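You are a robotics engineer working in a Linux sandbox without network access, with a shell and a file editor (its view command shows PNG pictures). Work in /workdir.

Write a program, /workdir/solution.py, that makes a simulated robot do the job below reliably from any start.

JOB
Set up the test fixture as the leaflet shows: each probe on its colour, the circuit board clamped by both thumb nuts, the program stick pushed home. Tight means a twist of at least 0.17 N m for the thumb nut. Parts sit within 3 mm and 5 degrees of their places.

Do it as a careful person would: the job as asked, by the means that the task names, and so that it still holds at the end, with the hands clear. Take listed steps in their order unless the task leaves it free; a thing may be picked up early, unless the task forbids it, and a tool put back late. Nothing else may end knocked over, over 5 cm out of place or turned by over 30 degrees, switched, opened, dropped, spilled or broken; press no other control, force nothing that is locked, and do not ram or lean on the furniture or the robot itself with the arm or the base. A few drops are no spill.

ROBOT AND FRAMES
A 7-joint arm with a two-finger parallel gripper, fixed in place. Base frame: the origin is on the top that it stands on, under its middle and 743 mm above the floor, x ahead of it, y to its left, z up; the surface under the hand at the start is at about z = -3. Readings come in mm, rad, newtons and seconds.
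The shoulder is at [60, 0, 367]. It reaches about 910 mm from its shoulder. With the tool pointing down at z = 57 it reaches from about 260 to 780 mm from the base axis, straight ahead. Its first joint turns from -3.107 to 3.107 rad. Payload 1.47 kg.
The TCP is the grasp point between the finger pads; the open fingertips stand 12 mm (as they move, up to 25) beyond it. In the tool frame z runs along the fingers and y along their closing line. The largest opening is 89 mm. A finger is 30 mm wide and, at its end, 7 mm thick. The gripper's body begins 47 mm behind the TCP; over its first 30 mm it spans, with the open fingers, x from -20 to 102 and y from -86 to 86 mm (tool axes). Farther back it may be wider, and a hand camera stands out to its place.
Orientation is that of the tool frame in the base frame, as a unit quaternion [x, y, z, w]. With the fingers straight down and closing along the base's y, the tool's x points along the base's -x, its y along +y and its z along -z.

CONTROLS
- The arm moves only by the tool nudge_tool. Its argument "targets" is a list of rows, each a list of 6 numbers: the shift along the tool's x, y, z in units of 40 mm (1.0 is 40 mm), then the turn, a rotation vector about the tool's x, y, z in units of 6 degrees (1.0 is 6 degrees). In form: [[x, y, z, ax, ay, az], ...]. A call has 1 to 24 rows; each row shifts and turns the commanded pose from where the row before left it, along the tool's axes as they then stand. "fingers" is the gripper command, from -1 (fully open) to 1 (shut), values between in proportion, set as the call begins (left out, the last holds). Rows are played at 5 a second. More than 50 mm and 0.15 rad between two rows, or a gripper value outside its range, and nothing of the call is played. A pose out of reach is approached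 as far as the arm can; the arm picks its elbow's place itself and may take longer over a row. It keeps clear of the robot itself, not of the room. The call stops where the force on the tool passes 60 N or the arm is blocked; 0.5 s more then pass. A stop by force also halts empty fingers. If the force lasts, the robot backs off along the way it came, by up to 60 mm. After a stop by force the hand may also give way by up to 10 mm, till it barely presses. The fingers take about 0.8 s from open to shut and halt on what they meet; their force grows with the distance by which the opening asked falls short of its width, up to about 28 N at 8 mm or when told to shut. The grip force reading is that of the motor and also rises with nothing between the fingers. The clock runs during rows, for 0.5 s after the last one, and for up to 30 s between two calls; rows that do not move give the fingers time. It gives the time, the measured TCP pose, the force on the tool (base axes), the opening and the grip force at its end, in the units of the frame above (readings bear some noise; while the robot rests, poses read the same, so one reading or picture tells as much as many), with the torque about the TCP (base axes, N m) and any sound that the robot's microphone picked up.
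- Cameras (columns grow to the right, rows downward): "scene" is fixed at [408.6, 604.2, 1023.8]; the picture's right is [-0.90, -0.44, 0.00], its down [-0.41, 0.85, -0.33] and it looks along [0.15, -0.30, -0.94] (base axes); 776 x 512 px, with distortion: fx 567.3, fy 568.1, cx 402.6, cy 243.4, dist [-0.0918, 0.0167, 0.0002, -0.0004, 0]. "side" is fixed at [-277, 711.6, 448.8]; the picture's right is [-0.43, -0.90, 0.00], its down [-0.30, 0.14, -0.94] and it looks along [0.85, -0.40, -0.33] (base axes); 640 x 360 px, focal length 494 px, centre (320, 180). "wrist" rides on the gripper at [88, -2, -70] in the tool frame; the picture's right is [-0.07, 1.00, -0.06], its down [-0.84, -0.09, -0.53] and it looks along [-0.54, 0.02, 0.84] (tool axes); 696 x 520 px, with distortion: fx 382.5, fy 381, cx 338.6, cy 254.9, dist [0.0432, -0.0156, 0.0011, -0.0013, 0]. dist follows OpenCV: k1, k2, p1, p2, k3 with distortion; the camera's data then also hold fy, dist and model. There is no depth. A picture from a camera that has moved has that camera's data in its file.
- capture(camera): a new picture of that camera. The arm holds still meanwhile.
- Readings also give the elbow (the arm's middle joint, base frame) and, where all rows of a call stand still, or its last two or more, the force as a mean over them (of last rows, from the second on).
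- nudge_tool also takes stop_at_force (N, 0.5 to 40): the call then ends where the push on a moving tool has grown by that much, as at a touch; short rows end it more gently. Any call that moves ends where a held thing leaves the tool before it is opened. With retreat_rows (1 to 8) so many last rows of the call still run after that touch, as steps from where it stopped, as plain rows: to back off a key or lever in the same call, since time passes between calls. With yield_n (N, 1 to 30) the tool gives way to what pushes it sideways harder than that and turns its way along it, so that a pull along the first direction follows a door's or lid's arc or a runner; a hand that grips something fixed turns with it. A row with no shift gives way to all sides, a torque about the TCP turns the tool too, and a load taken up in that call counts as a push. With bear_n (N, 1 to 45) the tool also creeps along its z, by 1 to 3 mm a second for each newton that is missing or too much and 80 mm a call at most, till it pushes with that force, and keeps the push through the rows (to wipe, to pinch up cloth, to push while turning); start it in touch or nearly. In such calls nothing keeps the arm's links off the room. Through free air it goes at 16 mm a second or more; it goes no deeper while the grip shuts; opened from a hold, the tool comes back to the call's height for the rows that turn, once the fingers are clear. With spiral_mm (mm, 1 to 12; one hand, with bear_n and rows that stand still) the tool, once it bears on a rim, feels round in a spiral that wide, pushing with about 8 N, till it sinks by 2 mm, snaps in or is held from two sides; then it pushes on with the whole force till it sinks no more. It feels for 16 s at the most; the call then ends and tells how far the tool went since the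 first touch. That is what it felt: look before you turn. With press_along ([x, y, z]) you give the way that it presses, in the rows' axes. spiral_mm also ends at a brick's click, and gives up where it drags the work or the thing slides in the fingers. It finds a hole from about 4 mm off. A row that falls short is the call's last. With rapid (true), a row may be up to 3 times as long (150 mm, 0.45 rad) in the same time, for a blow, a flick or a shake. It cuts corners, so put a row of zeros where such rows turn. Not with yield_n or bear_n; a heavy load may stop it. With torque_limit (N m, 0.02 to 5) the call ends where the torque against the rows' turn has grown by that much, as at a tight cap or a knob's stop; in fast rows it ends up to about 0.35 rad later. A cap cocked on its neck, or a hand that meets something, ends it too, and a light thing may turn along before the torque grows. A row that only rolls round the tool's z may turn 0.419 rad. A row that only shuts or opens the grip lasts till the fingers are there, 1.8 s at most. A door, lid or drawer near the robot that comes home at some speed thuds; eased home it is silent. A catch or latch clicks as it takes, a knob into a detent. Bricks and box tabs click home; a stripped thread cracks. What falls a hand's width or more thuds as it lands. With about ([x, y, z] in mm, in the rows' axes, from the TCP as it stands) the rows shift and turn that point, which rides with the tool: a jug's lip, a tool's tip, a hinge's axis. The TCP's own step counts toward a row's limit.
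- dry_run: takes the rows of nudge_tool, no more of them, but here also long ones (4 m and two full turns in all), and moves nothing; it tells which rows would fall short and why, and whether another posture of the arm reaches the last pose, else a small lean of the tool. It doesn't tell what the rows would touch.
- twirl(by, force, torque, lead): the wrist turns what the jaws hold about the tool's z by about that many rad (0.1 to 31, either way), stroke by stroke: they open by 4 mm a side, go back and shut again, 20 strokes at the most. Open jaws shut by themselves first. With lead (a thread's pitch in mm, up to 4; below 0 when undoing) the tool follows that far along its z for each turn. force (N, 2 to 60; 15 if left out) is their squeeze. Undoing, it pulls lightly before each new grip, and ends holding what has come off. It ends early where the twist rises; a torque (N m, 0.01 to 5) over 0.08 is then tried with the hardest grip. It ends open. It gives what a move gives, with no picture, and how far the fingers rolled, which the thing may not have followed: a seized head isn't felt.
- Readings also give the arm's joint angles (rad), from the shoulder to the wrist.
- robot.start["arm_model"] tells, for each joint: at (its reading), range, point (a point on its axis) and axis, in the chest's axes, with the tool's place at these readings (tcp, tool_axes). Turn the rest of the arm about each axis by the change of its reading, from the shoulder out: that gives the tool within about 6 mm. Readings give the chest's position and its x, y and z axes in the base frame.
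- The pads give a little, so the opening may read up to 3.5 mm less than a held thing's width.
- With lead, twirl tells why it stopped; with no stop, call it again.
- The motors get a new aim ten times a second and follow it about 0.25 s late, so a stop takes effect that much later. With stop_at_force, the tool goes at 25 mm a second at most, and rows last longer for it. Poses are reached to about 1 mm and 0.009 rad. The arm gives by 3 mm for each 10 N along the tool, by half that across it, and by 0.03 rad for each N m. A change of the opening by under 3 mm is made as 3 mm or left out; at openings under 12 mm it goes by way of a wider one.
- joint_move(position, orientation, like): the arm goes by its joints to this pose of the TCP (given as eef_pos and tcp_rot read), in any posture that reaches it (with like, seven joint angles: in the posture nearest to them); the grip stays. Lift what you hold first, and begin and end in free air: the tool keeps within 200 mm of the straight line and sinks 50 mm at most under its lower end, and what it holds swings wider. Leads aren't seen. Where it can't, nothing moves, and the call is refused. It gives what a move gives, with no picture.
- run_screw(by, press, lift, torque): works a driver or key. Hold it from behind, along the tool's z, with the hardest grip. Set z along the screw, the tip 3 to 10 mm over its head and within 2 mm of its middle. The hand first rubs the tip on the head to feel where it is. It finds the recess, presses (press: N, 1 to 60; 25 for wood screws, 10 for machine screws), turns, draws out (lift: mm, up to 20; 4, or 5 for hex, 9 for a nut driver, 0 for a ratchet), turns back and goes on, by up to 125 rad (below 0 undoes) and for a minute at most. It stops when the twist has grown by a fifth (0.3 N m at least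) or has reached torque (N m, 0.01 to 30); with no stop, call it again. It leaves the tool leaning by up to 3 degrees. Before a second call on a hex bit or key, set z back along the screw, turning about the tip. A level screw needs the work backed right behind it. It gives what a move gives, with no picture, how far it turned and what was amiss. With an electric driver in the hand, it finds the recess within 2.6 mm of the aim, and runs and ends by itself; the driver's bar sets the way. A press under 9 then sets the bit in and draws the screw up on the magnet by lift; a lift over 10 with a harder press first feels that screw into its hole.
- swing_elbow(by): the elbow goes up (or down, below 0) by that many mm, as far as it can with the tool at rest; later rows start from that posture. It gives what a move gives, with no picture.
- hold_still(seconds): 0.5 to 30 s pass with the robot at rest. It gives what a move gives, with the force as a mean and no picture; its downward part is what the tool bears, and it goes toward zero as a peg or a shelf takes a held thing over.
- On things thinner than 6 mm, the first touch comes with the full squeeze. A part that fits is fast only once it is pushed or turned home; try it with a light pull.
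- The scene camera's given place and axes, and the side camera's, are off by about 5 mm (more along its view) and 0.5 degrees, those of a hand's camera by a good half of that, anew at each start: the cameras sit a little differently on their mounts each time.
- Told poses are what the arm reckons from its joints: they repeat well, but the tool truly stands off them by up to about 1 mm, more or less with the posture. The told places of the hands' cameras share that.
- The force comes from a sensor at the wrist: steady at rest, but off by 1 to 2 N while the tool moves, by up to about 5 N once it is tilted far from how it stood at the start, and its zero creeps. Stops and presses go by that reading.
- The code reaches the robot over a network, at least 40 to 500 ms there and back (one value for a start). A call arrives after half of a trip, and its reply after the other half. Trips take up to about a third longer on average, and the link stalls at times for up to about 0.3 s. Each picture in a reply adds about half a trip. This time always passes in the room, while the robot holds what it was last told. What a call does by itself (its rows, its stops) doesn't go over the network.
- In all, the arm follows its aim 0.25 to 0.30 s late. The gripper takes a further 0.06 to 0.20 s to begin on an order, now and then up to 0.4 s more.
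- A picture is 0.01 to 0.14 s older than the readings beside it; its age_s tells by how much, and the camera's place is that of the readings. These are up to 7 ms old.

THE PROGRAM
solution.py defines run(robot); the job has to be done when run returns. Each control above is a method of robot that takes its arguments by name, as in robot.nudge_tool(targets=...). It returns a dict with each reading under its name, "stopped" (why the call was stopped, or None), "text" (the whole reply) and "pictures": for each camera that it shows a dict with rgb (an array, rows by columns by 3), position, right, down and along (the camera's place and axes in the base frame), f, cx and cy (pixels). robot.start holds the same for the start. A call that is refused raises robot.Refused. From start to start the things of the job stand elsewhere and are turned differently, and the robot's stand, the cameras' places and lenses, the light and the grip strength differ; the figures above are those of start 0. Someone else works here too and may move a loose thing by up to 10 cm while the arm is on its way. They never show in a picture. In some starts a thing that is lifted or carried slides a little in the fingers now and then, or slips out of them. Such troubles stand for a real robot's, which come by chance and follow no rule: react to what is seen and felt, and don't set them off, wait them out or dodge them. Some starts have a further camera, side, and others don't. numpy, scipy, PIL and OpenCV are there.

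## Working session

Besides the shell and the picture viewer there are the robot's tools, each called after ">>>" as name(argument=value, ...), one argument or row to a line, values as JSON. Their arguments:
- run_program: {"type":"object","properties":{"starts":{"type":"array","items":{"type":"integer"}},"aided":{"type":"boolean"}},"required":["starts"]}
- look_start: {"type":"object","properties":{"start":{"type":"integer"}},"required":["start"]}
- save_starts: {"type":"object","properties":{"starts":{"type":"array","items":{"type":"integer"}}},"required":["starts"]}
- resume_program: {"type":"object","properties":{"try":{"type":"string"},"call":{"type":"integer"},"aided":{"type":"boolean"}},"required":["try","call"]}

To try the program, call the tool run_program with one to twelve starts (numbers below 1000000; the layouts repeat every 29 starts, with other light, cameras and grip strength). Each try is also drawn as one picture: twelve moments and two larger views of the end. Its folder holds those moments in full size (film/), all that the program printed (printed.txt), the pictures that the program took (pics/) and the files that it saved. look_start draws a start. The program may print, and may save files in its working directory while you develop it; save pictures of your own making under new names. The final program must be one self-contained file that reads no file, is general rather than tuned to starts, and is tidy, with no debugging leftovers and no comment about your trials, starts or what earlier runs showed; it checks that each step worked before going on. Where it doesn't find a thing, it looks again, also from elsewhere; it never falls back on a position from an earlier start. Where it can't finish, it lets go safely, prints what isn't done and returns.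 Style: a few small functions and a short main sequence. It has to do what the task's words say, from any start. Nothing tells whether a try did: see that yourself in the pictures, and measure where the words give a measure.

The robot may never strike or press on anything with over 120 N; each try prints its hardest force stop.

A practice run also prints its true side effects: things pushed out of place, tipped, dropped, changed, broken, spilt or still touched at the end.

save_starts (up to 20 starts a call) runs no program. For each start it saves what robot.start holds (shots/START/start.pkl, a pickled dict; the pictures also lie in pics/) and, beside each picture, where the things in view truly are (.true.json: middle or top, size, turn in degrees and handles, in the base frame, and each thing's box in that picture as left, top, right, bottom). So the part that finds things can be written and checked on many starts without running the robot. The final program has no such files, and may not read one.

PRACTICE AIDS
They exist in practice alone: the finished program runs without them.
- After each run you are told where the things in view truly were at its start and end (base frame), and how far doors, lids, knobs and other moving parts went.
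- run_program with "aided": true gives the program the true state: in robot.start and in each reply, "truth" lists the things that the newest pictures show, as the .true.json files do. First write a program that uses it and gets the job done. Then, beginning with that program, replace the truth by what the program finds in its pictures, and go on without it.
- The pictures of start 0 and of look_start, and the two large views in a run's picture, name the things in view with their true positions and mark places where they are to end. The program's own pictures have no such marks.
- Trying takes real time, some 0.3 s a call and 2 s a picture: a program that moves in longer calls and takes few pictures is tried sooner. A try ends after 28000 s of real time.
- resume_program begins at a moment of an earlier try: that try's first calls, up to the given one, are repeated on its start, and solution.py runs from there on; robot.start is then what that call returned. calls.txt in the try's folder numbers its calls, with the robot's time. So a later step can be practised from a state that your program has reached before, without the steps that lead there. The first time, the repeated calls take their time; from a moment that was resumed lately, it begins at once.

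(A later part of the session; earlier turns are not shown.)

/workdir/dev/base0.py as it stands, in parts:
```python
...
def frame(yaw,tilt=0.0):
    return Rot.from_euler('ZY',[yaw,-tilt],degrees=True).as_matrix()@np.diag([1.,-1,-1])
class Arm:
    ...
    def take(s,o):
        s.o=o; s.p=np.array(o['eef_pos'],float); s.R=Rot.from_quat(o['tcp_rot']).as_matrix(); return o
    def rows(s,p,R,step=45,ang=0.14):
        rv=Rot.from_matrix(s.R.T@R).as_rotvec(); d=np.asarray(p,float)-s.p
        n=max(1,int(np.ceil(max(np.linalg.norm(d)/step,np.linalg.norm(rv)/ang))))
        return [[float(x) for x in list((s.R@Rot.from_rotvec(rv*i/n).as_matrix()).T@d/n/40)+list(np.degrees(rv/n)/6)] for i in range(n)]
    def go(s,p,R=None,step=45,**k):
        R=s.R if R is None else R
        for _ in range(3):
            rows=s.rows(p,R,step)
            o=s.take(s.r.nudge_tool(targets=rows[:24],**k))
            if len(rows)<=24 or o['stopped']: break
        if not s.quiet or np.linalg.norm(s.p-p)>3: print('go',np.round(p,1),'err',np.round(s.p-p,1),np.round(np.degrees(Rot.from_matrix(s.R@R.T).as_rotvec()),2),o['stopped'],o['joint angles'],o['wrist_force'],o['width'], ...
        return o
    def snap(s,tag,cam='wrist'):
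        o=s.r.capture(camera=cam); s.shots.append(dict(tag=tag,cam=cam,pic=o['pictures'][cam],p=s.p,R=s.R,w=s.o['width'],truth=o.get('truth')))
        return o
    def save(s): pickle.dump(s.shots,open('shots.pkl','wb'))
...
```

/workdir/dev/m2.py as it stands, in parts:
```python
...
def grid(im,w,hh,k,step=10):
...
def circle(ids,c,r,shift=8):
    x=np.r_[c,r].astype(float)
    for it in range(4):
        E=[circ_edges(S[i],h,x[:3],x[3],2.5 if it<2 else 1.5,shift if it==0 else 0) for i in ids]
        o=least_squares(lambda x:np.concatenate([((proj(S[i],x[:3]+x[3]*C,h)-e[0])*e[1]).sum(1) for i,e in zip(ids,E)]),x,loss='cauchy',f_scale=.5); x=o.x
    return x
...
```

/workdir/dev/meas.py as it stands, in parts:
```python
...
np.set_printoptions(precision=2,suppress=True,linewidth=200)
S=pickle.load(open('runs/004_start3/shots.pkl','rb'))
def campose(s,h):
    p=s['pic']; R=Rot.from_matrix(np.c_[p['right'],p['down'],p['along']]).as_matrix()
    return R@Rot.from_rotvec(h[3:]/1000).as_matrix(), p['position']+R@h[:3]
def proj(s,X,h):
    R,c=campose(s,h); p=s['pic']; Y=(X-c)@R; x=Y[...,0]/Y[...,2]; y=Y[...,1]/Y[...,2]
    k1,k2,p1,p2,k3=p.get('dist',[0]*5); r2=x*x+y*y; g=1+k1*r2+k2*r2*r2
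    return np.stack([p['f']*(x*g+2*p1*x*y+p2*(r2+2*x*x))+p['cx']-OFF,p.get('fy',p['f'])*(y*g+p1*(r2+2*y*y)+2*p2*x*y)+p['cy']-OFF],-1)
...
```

View /workdir/tmp/a.png

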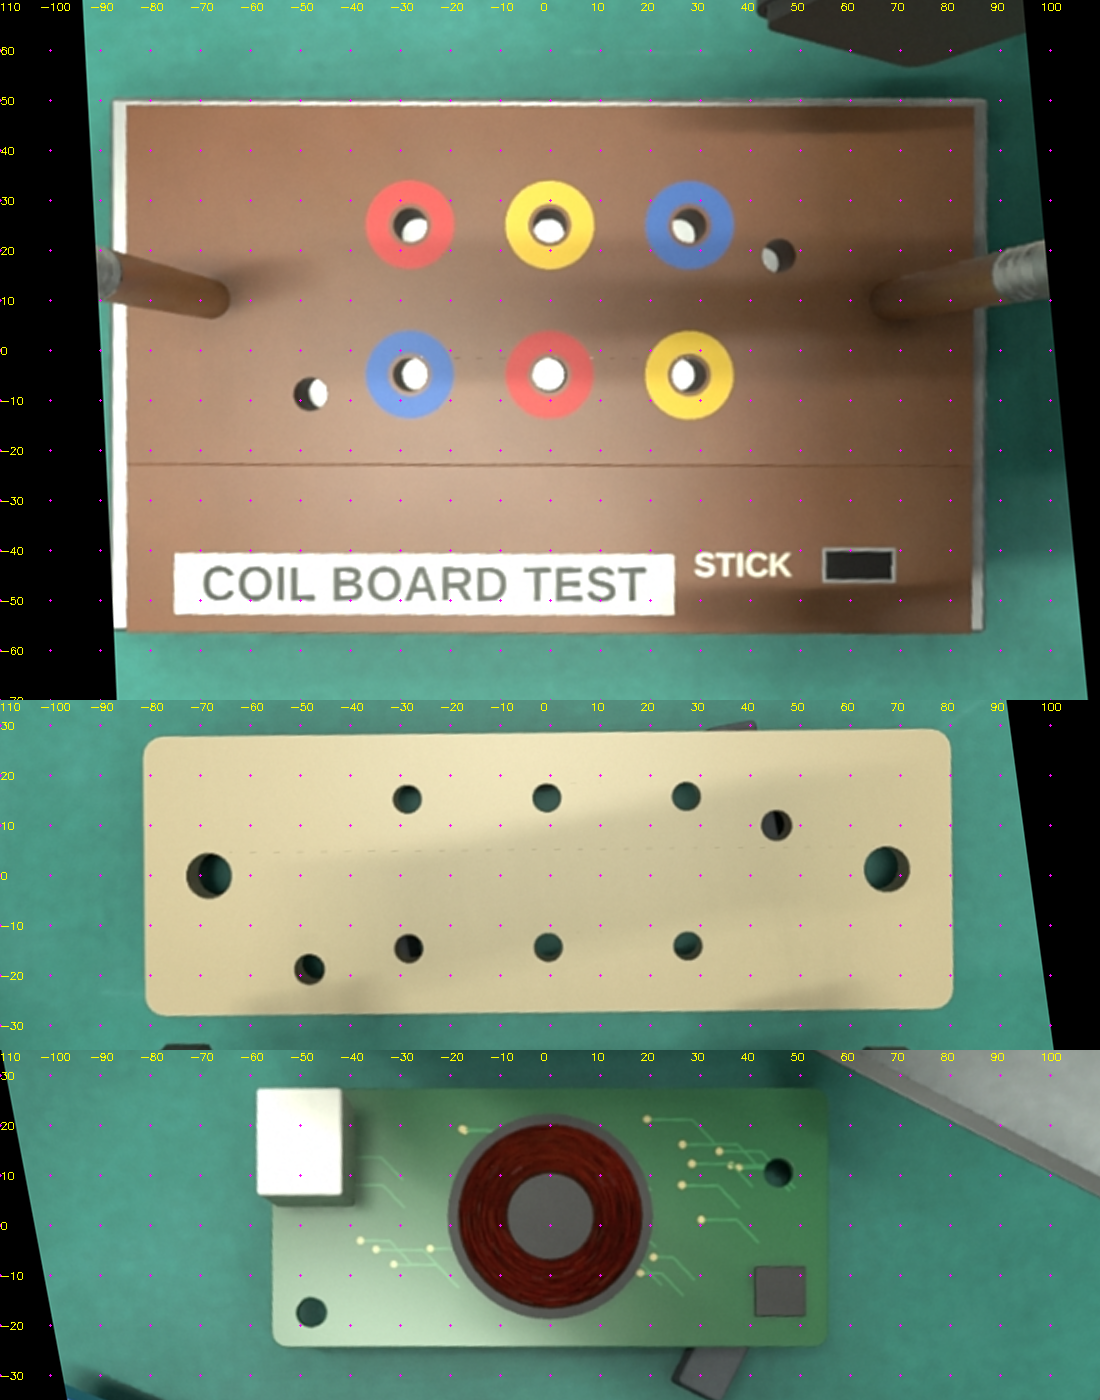

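View /workdir/tmp/b.png

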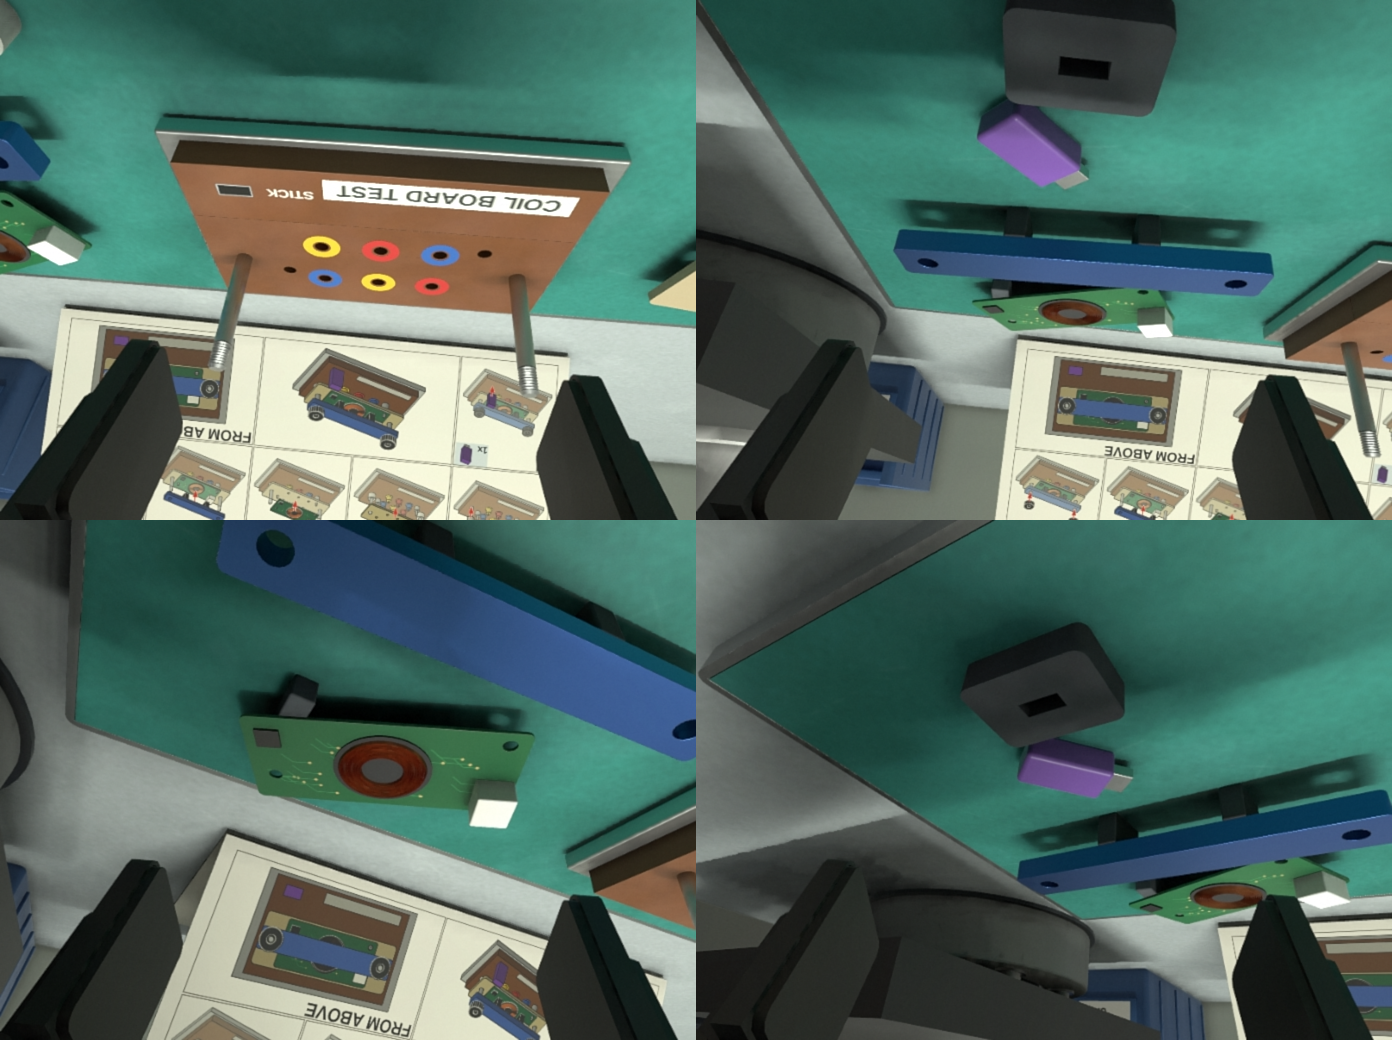

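```bash
cd /workdir; cat > dev/m3.py <<'E'
import sys; sys.path.insert(0,'dev')
from m2 import *
def fr(c,yaw):
    R=Rot.from_euler('z',yaw,degrees=True).as_matrix(); c=np.array(c,float)
    return (lambda *p: c+R@np.array(p,float)),(lambda x: np.r_[R.T@(x[:3]-c),x[3:]])
W,L=fr([484.5,124.64,33.28],179.89)
for n,p,r,ids in [('hole',(0,-15,0),3.3,[0,1,2,6]),('hole',(28,15,0),3.3,[1,2,6,7]),('pinh',(-48,-19,0),3.3,[0,2,6,7]),('pinh',(46,9,0),3.3,[0,2,6,7])]:
    print(n,L(circle(ids,W(*p),r,3)))
W2,L2=fr([716,109,26],-10.5)
for n,p,r in [('s',(-68,0,0),4.5),('s',(68,0,0),4.5),('p',(-48,-19,0),3),('p',(46,9,0),3),('t',(0,15,0),2.8)]: print('plate',n,L2(circle([13,14,15,16],W2(*p),r)))
W3,L3=fr([262,104,23],-153)
for n,p,r in [('p',(-48,-17.5,0),3),('p',(46,10.5,0),3),('coil',(0,1.5,3),18),('core',(0,1.5,3),8.5),('fer',(0,1.5,1),20)]: print('board',n,L3(circle([32,33,34,35],W3(*p),r)))
W4,L4=fr([259,183,35],4)
for n,p,r in [('p',(-68,0,0),4.5),('p',(68,0,0),4.5)]: print('bridge',n,L4(circle([29,30,31,27],W4(*p),r)))
for c,r in [((391,261,23),9),((391,261,23),4.6),((367,294,24),13),((367,294,24),4.2)]: print(circle([22,23,24,25],c,r))
for c,r in [((697,297,35),6),((697,247,35),6),((651,247,35),6),((651,297,35),6)]: print(circle([17,18,19,21],c,r,4))
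def vortho(s,c,w,hh,k):
    R,cc=campose(s,h); d=np.array(c)-cc; a=np.array([d[1],-d[0],0]); a/=np.linalg.norm(a)
    u,v=np.meshgrid((np.arange(int(w*k))+.5)/k-w/2,hh/2-(np.arange(int(hh*k))+.5)/k)
    X=np.array(c)+u[...,None]*a+v[...,None]*np.array([0,0,1.]); q=proj(s,X,h).astype(np.float32)
    print('elev',np.degrees(np.arctan2(-d[2],np.hypot(*d[:2]))))
    return grid(cv2.remap(s['pic']['rgb'],q[...,0],q[...,1],cv2.INTER_CUBIC),w,hh,k,5)
ims=[vortho(S[7],W(68,0,35),30,90,9),vortho(S[7],W(-68,0,35),30,90,9),vortho(S[20],(651,247,35),30,90,9),vortho(S[20],(697,297,35),30,90,9),vortho(S[23],(367,294,24),40,90,9)]
cv2.imwrite('tmp/a.png',np.hstack(ims)[...,::-1])
E
python3 dev/m3.py
```

```text
hole [ -0.24 -14.92   0.11   3.21]
hole [27.94 15.01 -0.1   3.33]
pinh [-47.91 -18.96  -0.07   3.23]
pinh [45.85  9.06 -0.13  3.17]
plate s [-68.01   0.54   0.26   4.51]
plate s [67.37  0.72  0.29  4.55]
plate p [-48.11 -18.34   0.33   3.02]
plate p [45.42  9.65  0.35  3.04]
plate t [-0.35 15.55  0.31  2.84]
board p [-48.29 -17.81  -0.26   3.01]
board p [45.46 10.31 -0.36  2.81]
board coil [-0.58  1.16  1.22 18.37]
board core [-0.6   1.14  1.24  8.48]
board fer [-0.37  1.21  0.06 20.64]
bridge p [-67.1   -0.41   0.09   4.37]
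bridge p [68.58  0.86  0.19  4.53]
[391.41 261.07  22.91   9.03]
[391.38 261.04  22.88   4.49]
[366.93 294.95  24.27  12.62]
[367.   294.75  24.37   4.75]
[696.56 297.3   34.72   5.99]
[696.56 247.35  34.61   5.82]
[650.74 247.41  34.57   5.82]
[650.97 297.35  34.73   5.73]
elev 22.488296244251455
elev 22.43658067665251
elev 33.030418438376046
elev 42.952205714419094
elev 36.779174642411554
```

View /workdir/tmp/a.png

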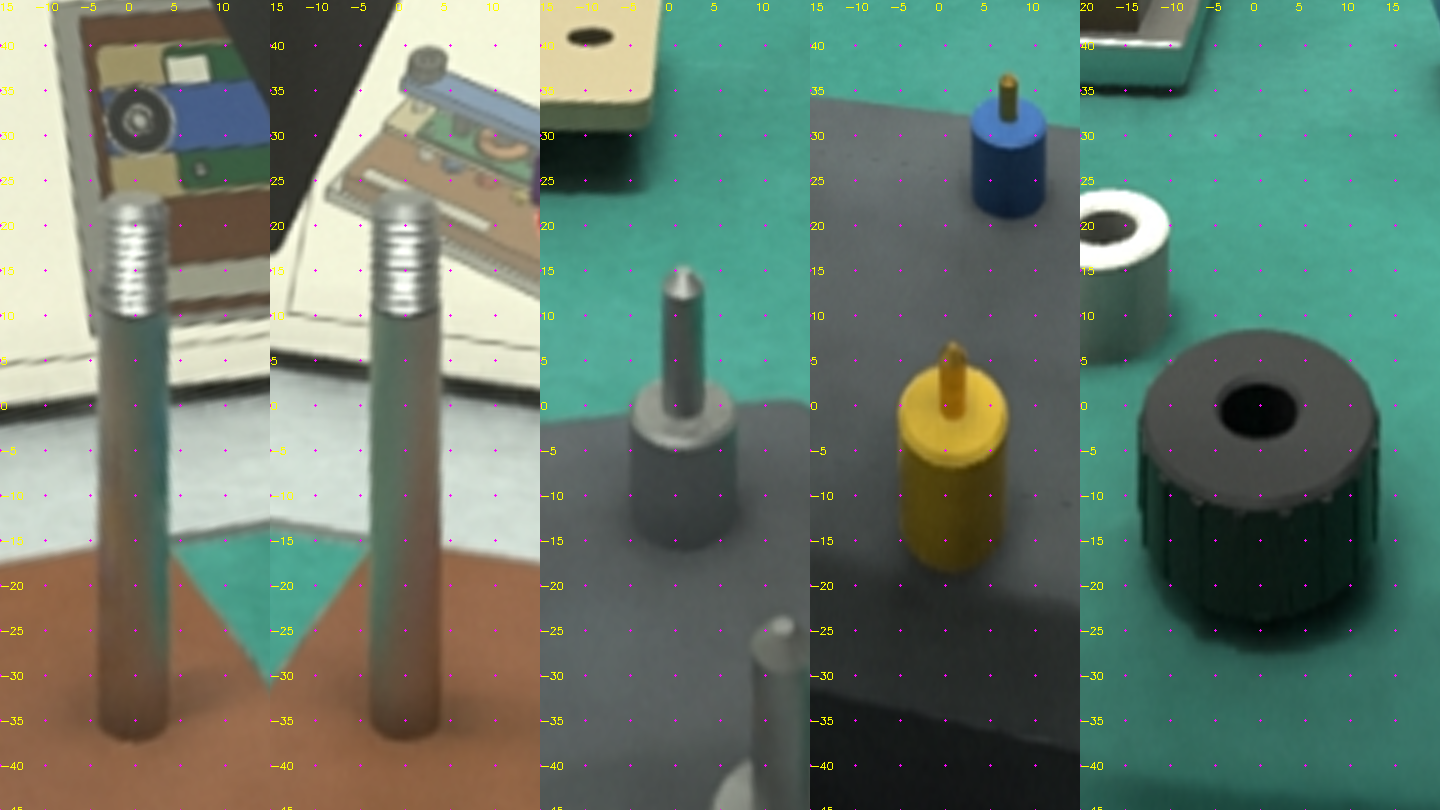

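```bash
cd /workdir; cat > dev/m4.py <<'E'
import sys; sys.path.insert(0,'dev')
from m2 import *
Wr=[s for s in S if s['cam']=='wrist']
Rs=[];ts=[]
for s in Wr:
    R,c=campose(s,np.zeros(6)); Rs.append(s['R'].T@R); ts.append(s['R'].T@(c-s['p']))
Rm=Rot.from_matrix(Rs).mean(); print(np.mean(ts,0),np.std(ts,0),np.std((Rot.from_matrix(Rs)*Rm.inv()).as_rotvec(),0)*1000)
ims=[]
for s in S:
    if s['tag']!='finger': continue
    R,c=campose(s,np.zeros(6)); Rt=R@Rm.as_matrix().T; p=c-Rt@np.mean(ts,0)
    w,hh,k=(130 if s['w']>40 else 70),60,6
    u,v=np.meshgrid((np.arange(int(w*k))+.5)/k-w/2,hh/2-(np.arange(int(hh*k))+.5)/k)
    X=p+np.stack([0*u+15,u,v],-1)@Rt.T; q=proj(s,X,h).astype(np.float32)
    im=cv2.remap(s['pic']['rgb'],q[...,0],q[...,1],cv2.INTER_CUBIC); im=(255*(im/255)**.55).astype(np.uint8)
    ims.append(grid(im,w,hh,k,5)); print(s['w'])
cv2.imwrite('tmp/a.png',np.vstack([np.hstack([ims[i],ims[5-i]]) for i in range(3)])[...,::-1])
E
python3 dev/m4.py
```

```text
[ 89.71   1.73 -63.28] [0.18 0.16 0.18] [0.89 0.64 0.72]
88.8
66.8
44.0
26.7
12.7
0.0
```

View /workdir/tmp/a.png

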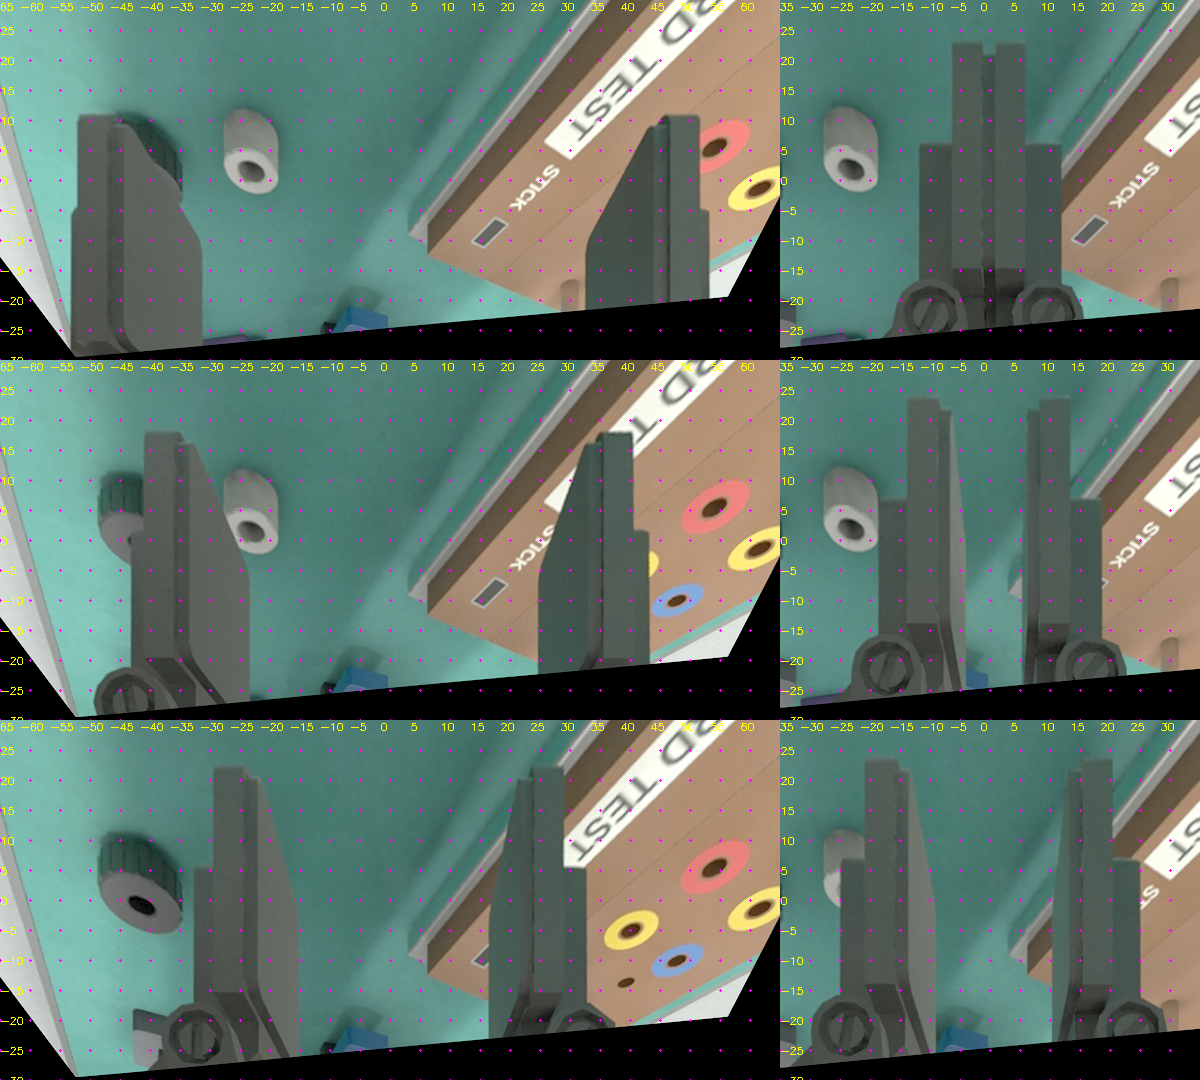

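```bash
cd /workdir; cat >> dev/base0.py <<'E'
def tip(w): return 25-54.7+np.sqrt(54.7**2-(w/2-9)**2)
def fing(w): return float(1-2*w/88.8)
UP=np.array([0,0,1.])
FO=np.array([484.5,124.64,33.28]); FR=Rot.from_euler('z',179.89,degrees=True).as_matrix()
def FW(*p): return FO+FR@np.array(p,float)
def offs(tilt,w,clear,ahead=None):
    """part origin in tool frame: lowest finger corner is `clear` above the origin"""
    R=frame(0,tilt); s=np.sign(tilt)
    corner=R@np.array([-15*s,0,tip(w)])
    if ahead is None: ahead=0 if tilt==0 else s*min(15,1.8/np.tan(np.radians(abs(tilt)))+.5)
    return R.T@(corner+[ahead,0,-clear])
def brief(o):
    skip=('clock','eef_pos','tcp_rot','joint a','elbow','joints allow','chest')
    return ' | '.join(l for l in o['text'].split('\n') if not l.startswith(skip))
def zero(a,n=1,**k): return a.take(a.r.nudge_tool(targets=[[0]*6]*n,**k))
def fine(a,p,R):
    a.go(p,R)
    for i in range(5):
        if np.linalg.norm(a.p-p)<0.6: break
        a.go(a.p+(p-a.p)*0.6,a.R)
E
cat dev/base0.py > solution.py; cat >> solution.py <<'E'
def run(robot):
    a=Arm(robot); a.quiet=True
    a.go(a.p+[0,0,60])
    o=a.take(robot.joint_move(position=[450,200,350],orientation=[float(x) for x in Rot.from_matrix(frame(20,20)).as_quat()],like=[0.4,0,0,2.2,0,0.9,0]))
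    for tilt in (0,20,40):
        R=frame(20,tilt); g=offs(tilt,13,0,0); P=np.array([580,240,9.2])
        a.go(P-R@g+UP*60,R,fingers=fing(13)); a.go(P-R@g+UP*5,R)
        for k in range(12):
            a.take(robot.nudge_tool(targets=a.rows(a.p-UP*1,a.R)+[[0]*6]*2)); print('touch',tilt,(a.p+a.R@g-P)[2].round(1),a.o['mean force'][2],end='; ')
            if a.o['wrist_force'][2]>8: break
        print(); a.go(a.p+UP*60)
    R=frame(25,20); g=offs(20,12,2); P=np.array([696.56,297.3,21.4])
    a.go(P-R@g+UP*50,R,fingers=fing(26)); a.go(P-R@g+UP*15,R); fine(a,P-R@g,R); a.snap('pre')
    print(brief(zero(a,fingers=1))); a.snap('grip'); g=a.R.T@(P-a.p); print(g); g[1]=0
    print(brief(a.go(a.p+UP*15,step=5))); a.go(a.p+UP*90); a.snap('held')
    R=frame(0,20); P=FW(0,15,0)
    a.go(P-R@g+UP*90,R)
    for d in [(0,0),(0,.6),(0,1.2),(0,-.6),(0,-1.2),(.6,0),(1.2,0),(-.6,0),(-1.2,0),(2,1)]:
        fine(a,P-R@g+[*d,12],R); e0=a.p+a.R@g-P
        o=a.go(a.p-UP*9,step=2,stop_at_force=4); print(d,e0,a.p+a.R@g-P,brief(o))
        if d!=(2,1): a.go(np.r_[a.p[:2],(P-R@g)[2]+13],step=5)
    a.snap('rim')
    o=zero(a,10,bear_n=12,spiral_mm=4,press_along=[float(x) for x in a.R.T@-UP]); print(a.p+a.R@g-P,o['clock'],brief(o)); a.snap('in')
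    o=zero(a,10,bear_n=20,press_along=[float(x) for x in a.R.T@-UP]); print(a.p+a.R@g-P,o['clock'],brief(o)); a.snap('in')
    print(brief(zero(a,fingers=fing(19)))); a.go(a.p+UP*30,step=10); a.snap('after')
    a.save()
E
```

```text
(no output)
```

>>> run_program(
  starts=[3],
  aided=true,
)

```text
start 3: the program ran to its end; ended at 118 s after 106 calls; force stops 0; side effects: the hand isn't clear of probe; picture: runs/005_start3/film.png
truly, at the start (base frame, mm): red probe middle [743.0, 297.0, 27.0], turned -14.0 degrees; yellow probe middle [697.0, 297.0, 27.0], turned -7.0 degrees; blue probe middle [697.0, 247.0, 27.0], turned -91.0 degrees; blue probe middle [789.0, 297.0, 27.0], turned 55.0 degrees; red probe middle [789.0, 247.0, 27.0], turned -150.0 degrees; yellow probe middle [743.0, 247.0, 27.0], turned 9.0 degrees; locating pin middle [651.0, 297.0, 31.0], turned -57.0 degrees; locating pin middle [651.0, 247.0, 31.0], turned 132.0 degrees; spacer sleeve middle [511.0, 298.0, 16.0], turned -135.0 degrees; spacer sleeve middle [344.0, 237.0, 16.0], turned 92.0 degrees; carrier plate middle [716.0, 109.0, 24.0], turned -11.0 degrees; circuit board middle [262.0, 104.0, 28.0], turned -153.0 degrees; clamp bridge middle [259.0, 183.0, 22.0], turned 4.0 degrees; thumb nut middle [433.0, 322.0, 17.0], turned 60.0 degrees; thumb nut middle [367.0, 294.0, 17.0], turned 146.0 degrees; program stick middle [238.0, 240.0, 15.0], turned -136.0 degrees
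truly, at the end (base frame, mm): red probe middle [743.0, 297.0, 27.0], turned -14.0 degrees; yellow probe middle [484.0, 110.0, 37.0], turned -32.0 degrees; blue probe middle [697.0, 247.0, 27.0], turned -91.0 degrees; blue probe middle [789.0, 297.0, 27.0], turned 55.0 degrees; red probe middle [789.0, 247.0, 27.0], turned -150.0 degrees; yellow probe middle [743.0, 247.0, 27.0], turned 9.0 degrees; locating pin middle [651.0, 297.0, 31.0], turned -57.0 degrees; locating pin middle [651.0, 247.0, 31.0], turned 132.0 degrees; spacer sleeve middle [511.0, 298.0, 16.0], turned -135.0 degrees; spacer sleeve middle [344.0, 237.0, 16.0], turned 92.0 degrees; carrier plate middle [716.0, 109.0, 24.0], turned -11.0 degrees; circuit board middle [262.0, 104.0, 28.0], turned -153.0 degrees; clamp bridge middle [259.0, 183.0, 22.0], turned 4.0 degrees; thumb nut middle [433.0, 322.0, 17.0], turned 60.0 degrees; thumb nut middle [367.0, 295.0, 17.0], turned 146.0 degrees; program stick middle [238.0, 240.0, 15.0], turned -136.0 degrees
2.0 83.0
(0.6, 0) [ 0.8  -0.05 12.22] [1.06 0.35 8.62] wrist_force: [-0.4, 0.1, 0.6] | moment: [0.01, -0.02, 0.0] | width: 12.0 | grasp_force: 28.1 | stopped in row 4: the force on the tool changed by as much as was asked; the commanded pose now lies on the row's line, as far along as the tool got
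go [486.4 108.8  66.7] err [-0.5  0.2  6.5] [0. 0. 0.] stopped in row 4: the force on the tool changed by as much as was asked; the commanded pose now lies on the row's line, as far along as the tool got [0.646, 0.461, -0.408, 2.587, -0.319, -0.227, 0.632] [-0.3, 0.1, 0.3] 12.0 89.8
(1.2, 0) [ 2.11 -0.9  12.12] [ 1.61 -0.7   9.62] wrist_force: [-0.3, 0.1, 0.3] | moment: [0.01, 0.02, 0.0] | width: 12.0 | grasp_force: 27.8 | stopped in row 4: the force on the tool changed by as much as was asked; the commanded pose now lies on the row's line, as far along as the tool got
(-0.6, 0) [-0.9  -0.11 12.42] [-0.1   0.25  3.62] wrist_force: [0.3, -0.3, 0.4] | moment: [0.03, 0.02, 0.02] | width: 12.0 | grasp_force: 27.7
(-1.2, 0) [-1.74  0.24 12.42] [-0.12  0.3   3.52] wrist_force: [2.4, -0.2, 0.6] | moment: [0.02, -0.1, 0.01] | width: 12.0 | grasp_force: 27.8
go [486.  110.6  66.3] err [1.3 0.3 7.8] [0. 0. 0.] stopped in row 4: the force on the tool changed by as much as was asked; the commanded pose now lies on the row's line, as far along as the tool got [0.648, 0.459, -0.405, 2.583, -0.309, -0.222, 0.625] [-0.2, 0.0, 0.4] 12.0 106.0
(2, 1) [ 1.71  0.9  11.72] [ 3.01  1.2  10.52] wrist_force: [-0.2, 0.0, 0.4] | moment: [0.01, -0.04, 0.0] | width: 12.0 | grasp_force: 27.5 | stopped in row 4: the force on the tool changed by as much as was asked; the commanded pose now lies on the row's line, as far along as the tool got
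[-0.21  0.42 -1.48] 112.3 wrist_force: [0.6, -0.2, 0.8] | mean force: [-0.43, -0.55, 7.62] | moment: [0.06, -0.03, 0.02] | width: 12.0 | grasp_force: 27.9 | the tool went since the first touch: [-4.4, -1.0, -11.9] | stopped in row 10: it sank and bears again, or is held from two sides; the commanded pose is now the measured one
[-0.28  0.51 -1.58] 115.0 wrist_force: [-6.3, -3.5, 19.5] | mean force: [-6.08, -3.14, 18.67] | moment: [0.19, 0.26, 0.07] | width: 12.0 | grasp_force: 27.7
wrist_force: [-0.1, -0.4, 0.8] | mean force: [0.04, -0.49, 0.61] | moment: [0.03, -0.01, 0.01] | width: 18.8 | grasp_force: 0.1
go [484.2 110.2  92.1] err [-0.8 -0.1 -9.1] [-0.47 -0.11  0.03] None [0.677, 0.417, -0.424, 2.602, -0.286, -0.185, 0.604] [0.3, -0.1, -0.2] 18.8 118.3
```

```bash
cd /workdir; grep -v '^go' runs/005_start3/printed.txt | head -11 | cut -c1-330; cat > dev/sh.py <<'E'
import sys,pickle,numpy as np,cv2
S=pickle.load(open(sys.argv[1]+'/shots.pkl','rb')); ids=[int(x) for x in sys.argv[2].split(',')] if len(sys.argv)>2 and sys.argv[2]!='all' else range(len(S))
x0,y0,x1,y1=[int(x) for x in sys.argv[3].split(',')] if len(sys.argv)>3 else (0,0,696,520)
k=float(sys.argv[4]) if len(sys.argv)>4 else 1
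ims=[]
for i in ids:
    im=cv2.resize(np.ascontiguousarray(S[i]['pic']['rgb'][y0:y1,x0:x1]),None,fx=k,fy=k,interpolation=cv2.INTER_CUBIC); cv2.putText(im,f"{i} {S[i]['tag']}",(3,14),0,.5,(255,255,0)); ims.append(im)
c=max(1,1400//ims[0].shape[1]); c=min(c,len(ims))
while len(ims)%c: ims.append(0*ims[0])
cv2.imwrite('tmp/a.png',np.vstack([np.hstack(ims[i:i+c]) for i in range(0,len(ims),c)])[...,::-1])
E
python3 dev/sh.py runs/005_start3 all 220,220,480,460 1.3
```

```text
touch 0 4.1 0.07; touch 0 3.1 -0.04; touch 0 2.1 0.15; touch 0 1.2 0.19; touch 0 0.1 0.4; touch 0 0.1 2.14; touch 0 0.1 4.62; touch 0 0.1 6.75; touch 0 0.1 8.84; 
touch 20 3.8 0.3; touch 20 3.0 0.07; touch 20 2.2 0.32; touch 20 0.7 0.18; touch 20 0.2 0.34; touch 20 0.2 0.41; touch 20 0.2 2.42; touch 20 0.2 4.41; touch 20 0.1 6.33; touch 20 0.2 8.24; 
touch 40 4.1 -0.42; touch 40 2.9 -0.25; touch 40 2.0 -0.33; touch 40 1.0 -0.23; touch 40 0.1 0.24; touch 40 0.1 2.1; touch 40 -0.0 4.16; touch 40 -0.0 6.1; touch 40 -0.0 8.03; touch 40 -0.0 9.97; 
wrist_force: [0.8, 0.0, 2.4] | mean force: [0.35, 0.19, 2.34] | moment: [-0.07, 0.01, -0.02] | width: 12.0 | grasp_force: 27.9
[-10.39  -0.51  28.46]
wrist_force: [0.3, 0.5, -0.4] | moment: [-0.06, 0.03, -0.02] | width: 12.0 | grasp_force: 27.6
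(0, 0) [ 0.52 -0.36 11.92] [ 0.86 -0.16  9.12] wrist_force: [-0.4, -0.2, 0.1] | moment: [0.01, -0.01, 0.01] | width: 12.0 | grasp_force: 27.8 | stopped in row 4: the force on the tool changed by as much as was asked; the commanded pose now lies on the row's line, as far along as the tool got
(0, 0.6) [ 0.32  0.9  12.32] [0.86 0.64 9.02] wrist_force: [-0.1, 0.1, 0.4] | moment: [-0.05, 0.04, -0.02] | width: 12.0 | grasp_force: 28.0 | stopped in row 4: the force on the tool changed by as much as was asked; the commanded pose now lies on the row's line, as far along as the tool got
(0, 1.2) [ 0.55  1.33 12.32] [0.51 0.57 8.82] wrist_force: [-0.2, -0.6, 0.1] | moment: [-0.05, -0.03, -0.01] | width: 12.0 | grasp_force: 28.0 | stopped in row 5: the force on the tool changed by as much as was asked; the commanded pose now lies on the row's line, as far along as the tool got
(0, -0.6) [-0.54 -1.46 12.42] [ 0.02 -0.14  3.72] wrist_force: [-0.1, 2.6, 0.1] | moment: [0.07, -0.02, -0.01] | width: 12.0 | grasp_force: 27.9
(0, -1.2) [-0.44 -1.2  11.62] [-0.04 -0.4   3.42] wrist_force: [0.0, 0.4, 0.2] | moment: [0.0, -0.01, -0.01] | width: 12.0 | grasp_force: 27.6
```

View /workdir/tmp/a.png

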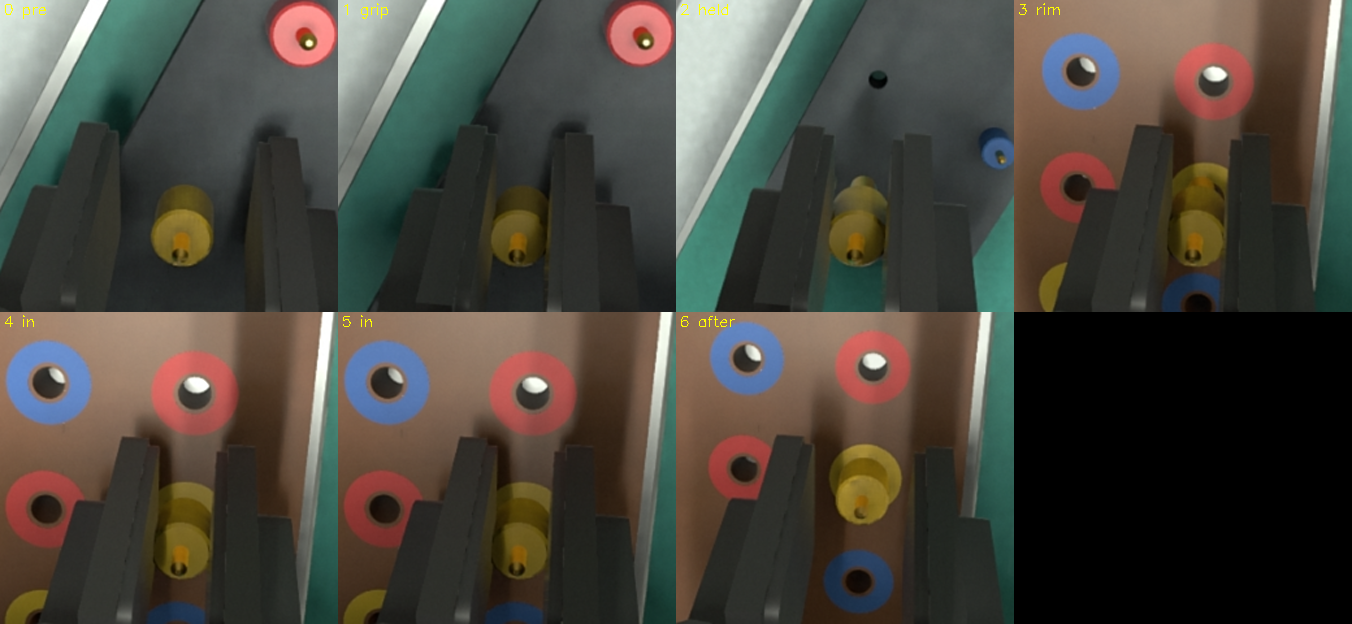

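```bash
cd /workdir; cat > dev/exp3.py <<'E'
def RZ(y): return Rot.from_euler('z',y,degrees=True).as_matrix()
def trav(a,p,h,t,**k):
    z=max(a.p[2],p[2],150)
    a.go(np.r_[a.p[:2],z]); h0,t0=a.ht; p0=a.p.copy(); n=int(abs(h-h0)//100)+1
    for i in range(1,n+1): a.go(p0+(np.r_[p[:2],z]-p0)*i/n,frame(h0+(h-h0)*i/n,t0+(t-t0)*i/n),**k)
    a.ht=(h,t); a.go(p,frame(h,t))
def pick(a,P,h,t,w,clear):
    R=frame(h,t); g=offs(t,w,clear); P=np.array(P,float)
    trav(a,P-R@g+UP*35,h,t,fingers=fing(w+12)); fine(a,P-R@g,R)
    print('grip',brief(zero(a,fingers=1))); g=a.R.T@(P-a.p); g[1]=0
    a.go(a.p+UP*15,step=5); return g
def put(a,P,g,h,t,entry,w,end=0,f=10,release=True):
    R=frame(h,t); trav(a,P-R@g+UP*(entry+10),h,t); fine(a,P-R@g+UP*(entry+2),R); a.snap('over')
    q=a.quiet; o=a.take(a.r.nudge_tool(targets=a.rows(a.p-UP*(entry+8-end),a.R,max(2,(entry+8)/22)),stop_at_force=f)); e=a.p+a.R@g-P; print('down',e,brief(o)[:150])
    if e[2]>end+3:
        o=zero(a,10,bear_n=f,spiral_mm=3,press_along=[float(x) for x in a.R.T@-UP]); print('spiral',a.p+a.R@g-P,brief(o))
    a.snap('in')
    if release:
        print(brief(zero(a,fingers=fing(w+7)))); a.go(a.p+UP*60,step=15)
def true(a,name,near):
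    T=[t for t in a.r.capture(camera='scene')['truth'] if t['name']==name]
    return min(T,key=lambda t:np.hypot(t['centre'][0]-near[0],t['centre'][1]-near[1]))
def run(robot):
    a=Arm(robot); a.quiet=True
    a.go(a.p+[0,0,60])
    o=a.take(robot.joint_move(position=[450,200,350],orientation=[float(x) for x in Rot.from_matrix(frame(20,20)).as_quat()],like=[0.4,0,0,2.2,0,0.9,0])); a.ht=(20,20)
    for P,Q in [((650.74,247.4,23.2),(-48,-19,0)),((650.9,297.35,23.2),(46,9,0))]:
        print('PIN'); g=pick(a,P,20,0,12,2); put(a,FW(*Q),g,0,0,12,12)
    for P,Q in [((511,298),68),((344,237),-68)]:
        print('SLEEVE'); trav(a,np.r_[P,100],20,0); c=true(a,'spacer sleeve',P)['centre']
        g=pick(a,(c[0],c[1],9.2),110,0,18,3); put(a,FW(Q,0,0),g,0,0,57,18)
    print('PLATE'); g=pick(a,np.array([716,109,21.3])+RZ(-10.5)@[-.32,.62,0],169.58,0,56,-2); put(a,FO,g,-0.11,0,57,56,14)
    print('BOARD'); g=pick(a,np.array([262,104,21.1])+RZ(-153)@[-.45,1.22,0],27.1,0,52,-2); put(a,FO,g,-0.11,0,27,52,21)
    print('BRIDGE'); g=pick(a,np.array([259,183,9.1])+RZ(4)@[.74,.22,0],4.54,0,24,14); put(a,FO,g,-0.11,0,41,24,20.6)
    for P,Q in [((367,294.85),68),((433,322),-68)]:
        print('NUT'); g=pick(a,(P[0],P[1],9.2),20,0,26,3); put(a,FW(Q,0,0),g,90,0,57,26,56,8,False)
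        for k in range(4):
            o=a.take(robot.twirl(by=31,lead=1.25,torque=0.22,force=15)); print('twirl',a.p+a.R@g-FW(Q,0,0),o['clock'],o['joint angles'],brief(o),true(a,'thumb nut',a.p))
            if o['stopped']: break
        a.snap('tw'); a.go(a.p+UP*50); a.ht=(np.degrees(np.arctan2(a.R[1,0],a.R[0,0])),0)
    trav(a,FO+[0,40,130],90,-10); a.snap('end')
    a.save()
E
cat dev/base0.py dev/exp3.py > solution.py
```

```text
(no output)
```

>>> run_program(
  starts=[3],
  aided=true,
)

```text
start 3: the program ran to its end; ended at 481 s after 188 calls; force stops 0; side effects: none; picture: runs/006_start3/film.png
truly, at the start (base frame, mm): red probe middle [743.0, 297.0, 27.0], turned -14.0 degrees; yellow probe middle [697.0, 297.0, 27.0], turned -7.0 degrees; blue probe middle [697.0, 247.0, 27.0], turned -91.0 degrees; blue probe middle [789.0, 297.0, 27.0], turned 55.0 degrees; red probe middle [789.0, 247.0, 27.0], turned -150.0 degrees; yellow probe middle [743.0, 247.0, 27.0], turned 9.0 degrees; locating pin middle [651.0, 297.0, 31.0], turned -57.0 degrees; locating pin middle [651.0, 247.0, 31.0], turned 132.0 degrees; spacer sleeve middle [511.0, 298.0, 16.0], turned -135.0 degrees; spacer sleeve middle [344.0, 237.0, 16.0], turned 92.0 degrees; carrier plate middle [716.0, 109.0, 24.0], turned -11.0 degrees; circuit board middle [262.0, 104.0, 28.0], turned -153.0 degrees; clamp bridge middle [259.0, 183.0, 22.0], turned 4.0 degrees; thumb nut middle [433.0, 322.0, 17.0], turned 60.0 degrees; thumb nut middle [367.0, 294.0, 17.0], turned 146.0 degrees; program stick middle [238.0, 240.0, 15.0], turned -136.0 degrees
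truly, at the end (base frame, mm): red probe middle [743.0, 297.0, 27.0], turned -14.0 degrees; yellow probe middle [697.0, 297.0, 27.0], turned -7.0 degrees; blue probe middle [697.0, 247.0, 27.0], turned -91.0 degrees; blue probe middle [789.0, 297.0, 27.0], turned 55.0 degrees; red probe middle [789.0, 247.0, 27.0], turned -150.0 degrees; yellow probe middle [743.0, 247.0, 27.0], turned 9.0 degrees; locating pin middle [438.0, 114.0, 41.0], turned -76.0 degrees; locating pin middle [532.0, 142.0, 41.0], turned 165.0 degrees; spacer sleeve middle [415.0, 123.0, 40.0], turned 115.0 degrees; spacer sleeve middle [551.0, 122.0, 40.0], turned -20.0 degrees; carrier plate middle [483.0, 122.0, 50.0], turned 180.0 degrees; circuit board middle [483.0, 123.0, 59.0], turned 180.0 degrees; clamp bridge middle [483.0, 123.0, 71.0], turned 0.0 degrees; thumb nut middle [552.0, 122.0, 84.0], turned 145.0 degrees; thumb nut middle [429.0, 206.0, 19.0], turned 31.0 degrees; program stick middle [238.0, 240.0, 15.0], turned -136.0 degrees

down [ 0.82  0.81 58.12] wrist_force: [-0.6, -0.3, 0.3] | moment: [0.04, -0.11, -0.01] | width: 25.6 | grasp_force: 27.7 | stopped in row 3: the force on the tool changed by a
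twirl [-0.26  1.38 55.52] 233.3 [0.12, 0.157, 0.208, 2.588, -0.08, 0.398, -0.29] wrist_force: [-0.3, 0.0, 0.4] | mean force: [-0.32, -0.09, 0.37] | moment: [0.0, -0.05, -0.01] | width: 0.0 | grasp_force: 22.4 | fingers rolled: 4.014 | strokes: 2 | stopped: the grip shut on nothing {'name': 'thumb nut', 'centre': [429.0, 206.0, 19.0], 'size': [26.0, 26.0, 15.0], 'yaw': 31.0, 'tilt': 28, 'foot_top_z': [5.0, 34.0]}
NUT
grip wrist_force: [-0.1, -0.1, 0.4] | mean force: [-0.12, -0.04, 0.25] | moment: [-0.01, -0.03, -0.01] | width: 25.6 | grasp_force: 27.9
down [ 0.34 -0.06 58.32] wrist_force: [-0.3, -0.3, 0.5] | moment: [0.01, -0.04, -0.01] | width: 25.6 | grasp_force: 27.7 | stopped in row 4: the force on the tool changed by a
twirl [-2.06 -1.8  54.42] 316.4 [0.831, 0.548, -0.586, 2.086, 0.476, 0.639, 3.074] wrist_force: [-0.5, -0.3, 0.1] | mean force: [-0.66, -0.21, 0.03] | moment: [0.03, -0.09, 0.0] | width: 38.8 | grasp_force: 0.0 | fingers rolled: 20.42 | strokes: 7 {'name': 'thumb nut', 'centre': [552.0, 123.0, 92.0], 'size': [26.0, 26.0, 15.0], 'yaw': 51.0, 'tilt': 0, 'foot_top_z': [84.0, 99.0]}
twirl [-0.17 -1.82 51.42] 377.8 [0.845, 0.571, -0.609, 2.073, 0.529, 0.649, 3.04] wrist_force: [-0.6, 0.0, 0.1] | mean force: [-0.64, -0.01, 0.11] | moment: [-0.01, -0.11, -0.01] | width: 38.4 | grasp_force: 0.1 | fingers rolled: 15.708 | strokes: 6 {'name': 'thumb nut', 'centre': [552.0, 123.0, 88.0], 'size': [26.0, 26.0, 15.0], 'yaw': -133.0, 'tilt': 0, 'foot_top_z': [81.0, 96.0]}
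twirl [-0.06 -2.07 48.52] 438.4 [0.84, 0.583, -0.606, 2.061, 0.529, 0.66, 3.053] wrist_force: [-0.6, 0.2, 0.0] | mean force: [-0.5, 0.28, -0.07] | moment: [-0.04, -0.11, 0.0] | width: 38.4 | grasp_force: 0.1 | fingers rolled: 15.708 | strokes: 6 {'name': 'thumb nut', 'centre': [552.0, 122.0, 85.0], 'size': [26.0, 26.0, 15.0], 'yaw': 45.0, 'tilt': 0, 'foot_top_z': [78.0, 93.0]}
twirl [-0.5  -2.38 47.12] 473.6 [0.335, 0.485, -0.091, 2.087, 0.072, 0.581, 0.7] wrist_force: [-0.5, 0.0, 0.0] | mean force: [-0.53, 0.1, 0.06] | moment: [-0.02, -0.09, 0.0] | width: 38.8 | grasp_force: 0.0 | fingers rolled: 4.067 | strokes: 4 | stopped: the twist at the wrist rose to the torque asked for {'name': 'thumb nut', 'centre': [552.0, 122.0, 84.0], 'size': [26.0, 26.0, 15.0], 'yaw': 145.0, 'tilt': 0, 'foot_top_z': [77.0, 92.0]}
```

```bash
cd /workdir; grep -v '^twirl' runs/006_start3/printed.txt | sed 's/| moment[^|]*//; s/| mean force[^|]*//; s/wrist_force/F/; s/grasp_force/g/' | cut -c1-230 | grep -v '^F: '; python3 dev/sh.py runs/006_start3 0,4,8,9,10,11,12,13,14,15,18,20 0,0,696,520 0.5
```

```text
PIN
grip F: [0.2, 0.0, -0.1] | width: 12.0 | g: 27.5
down [-0.12  0.2   0.12] F: [-0.2, 0.0, 1.1] | width: 12.0 | g: 27.8 | stopped in row 10: the force on the tool changed by as
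PIN
grip F: [0.1, -0.2, 0.0] | width: 11.6 | g: 28.0
down [-0.18  0.42 -0.88] F: [-0.2, -0.2, 0.8] | width: 11.6 | g: 27.7 | stopped in row 10: the force on the tool changed by as
SLEEVE
grip F: [-0.2, 0.2, 0.3] | width: 16.8 | g: 28.4
down [ 0.08  0.53 -0.18] F: [0.2, -0.1, 1.0] | width: 16.8 | g: 28.0 | stopped in row 22: the force on the tool changed by as 
SLEEVE
grip F: [-0.2, -0.2, 0.5] | width: 17.2 | g: 28.0
down [ 0.41 -0.52 46.12] F: [-0.2, -0.1, 0.5] | width: 17.2 | g: 28.0 | stopped in row 7: the force on the tool changed by as
spiral [-0.18  0.48 -0.17] F: [-0.4, -0.5, 1.0] | width: 16.8 | g: 27.6 | the tool went since the first touch: [-0.5, 0.8, -46.2] | stopped in row 10: it sank and bears again, or is held from two sides; the commanded pose is now t
PLATE
grip F: [-0.5, -0.4, 2.9] | width: 55.6 | g: 28.2
down [ 0.76  0.46 13.82] F: [-0.7, -0.2, 0.8] | width: 55.6 | g: 28.3 | stopped in row 18: the force on the tool changed by as
BOARD
grip F: [0.2, -0.8, 0.6] | width: 51.7 | g: 27.5
down [ 0.62 -0.12 22.02] F: [-0.3, -0.9, 1.4] | width: 51.7 | g: 27.6 | stopped in row 7: the force on the tool changed by as 
BRIDGE
grip F: [-0.1, -0.4, 0.3] | width: 23.9 | g: 28.2
down [ 0.1  -0.06 29.52] F: [-0.3, 0.1, -2.5] | width: 23.9 | g: 28.2 | stopped in row 9: the force on the tool changed by 
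spiral [-0.65 -1.43 19.72] F: [1.1, 3.9, 1.8] | width: 23.9 | g: 27.2 | the tool went since the first touch: [-0.6, -1.7, 0.0]
go [485.  121.8 151.5] err [-0.6 -3.5 -2.3] [-0.   -0.23 -0.12] None [0.072, 0.216, 0.194, 2.361, -0.066, 0.562, 0.354] [-0.5, 0.1, 0.3] 30.4 191.6
NUT
grip F: [-0.2, -0.1, 0.6] | width: 25.6 | g: 27.7
down [ 0.82  0.81 58.12] F: [-0.6, -0.3, 0.3] | width: 25.6 | g: 27.7 | stopped in row 3: the force on the tool changed by a
NUT
grip F: [-0.1, -0.1, 0.4] | width: 25.6 | g: 27.9
down [ 0.34 -0.06 58.32] F: [-0.3, -0.3, 0.5] | width: 25.6 | g: 27.7 | stopped in row 4: the force on the tool changed by a
```

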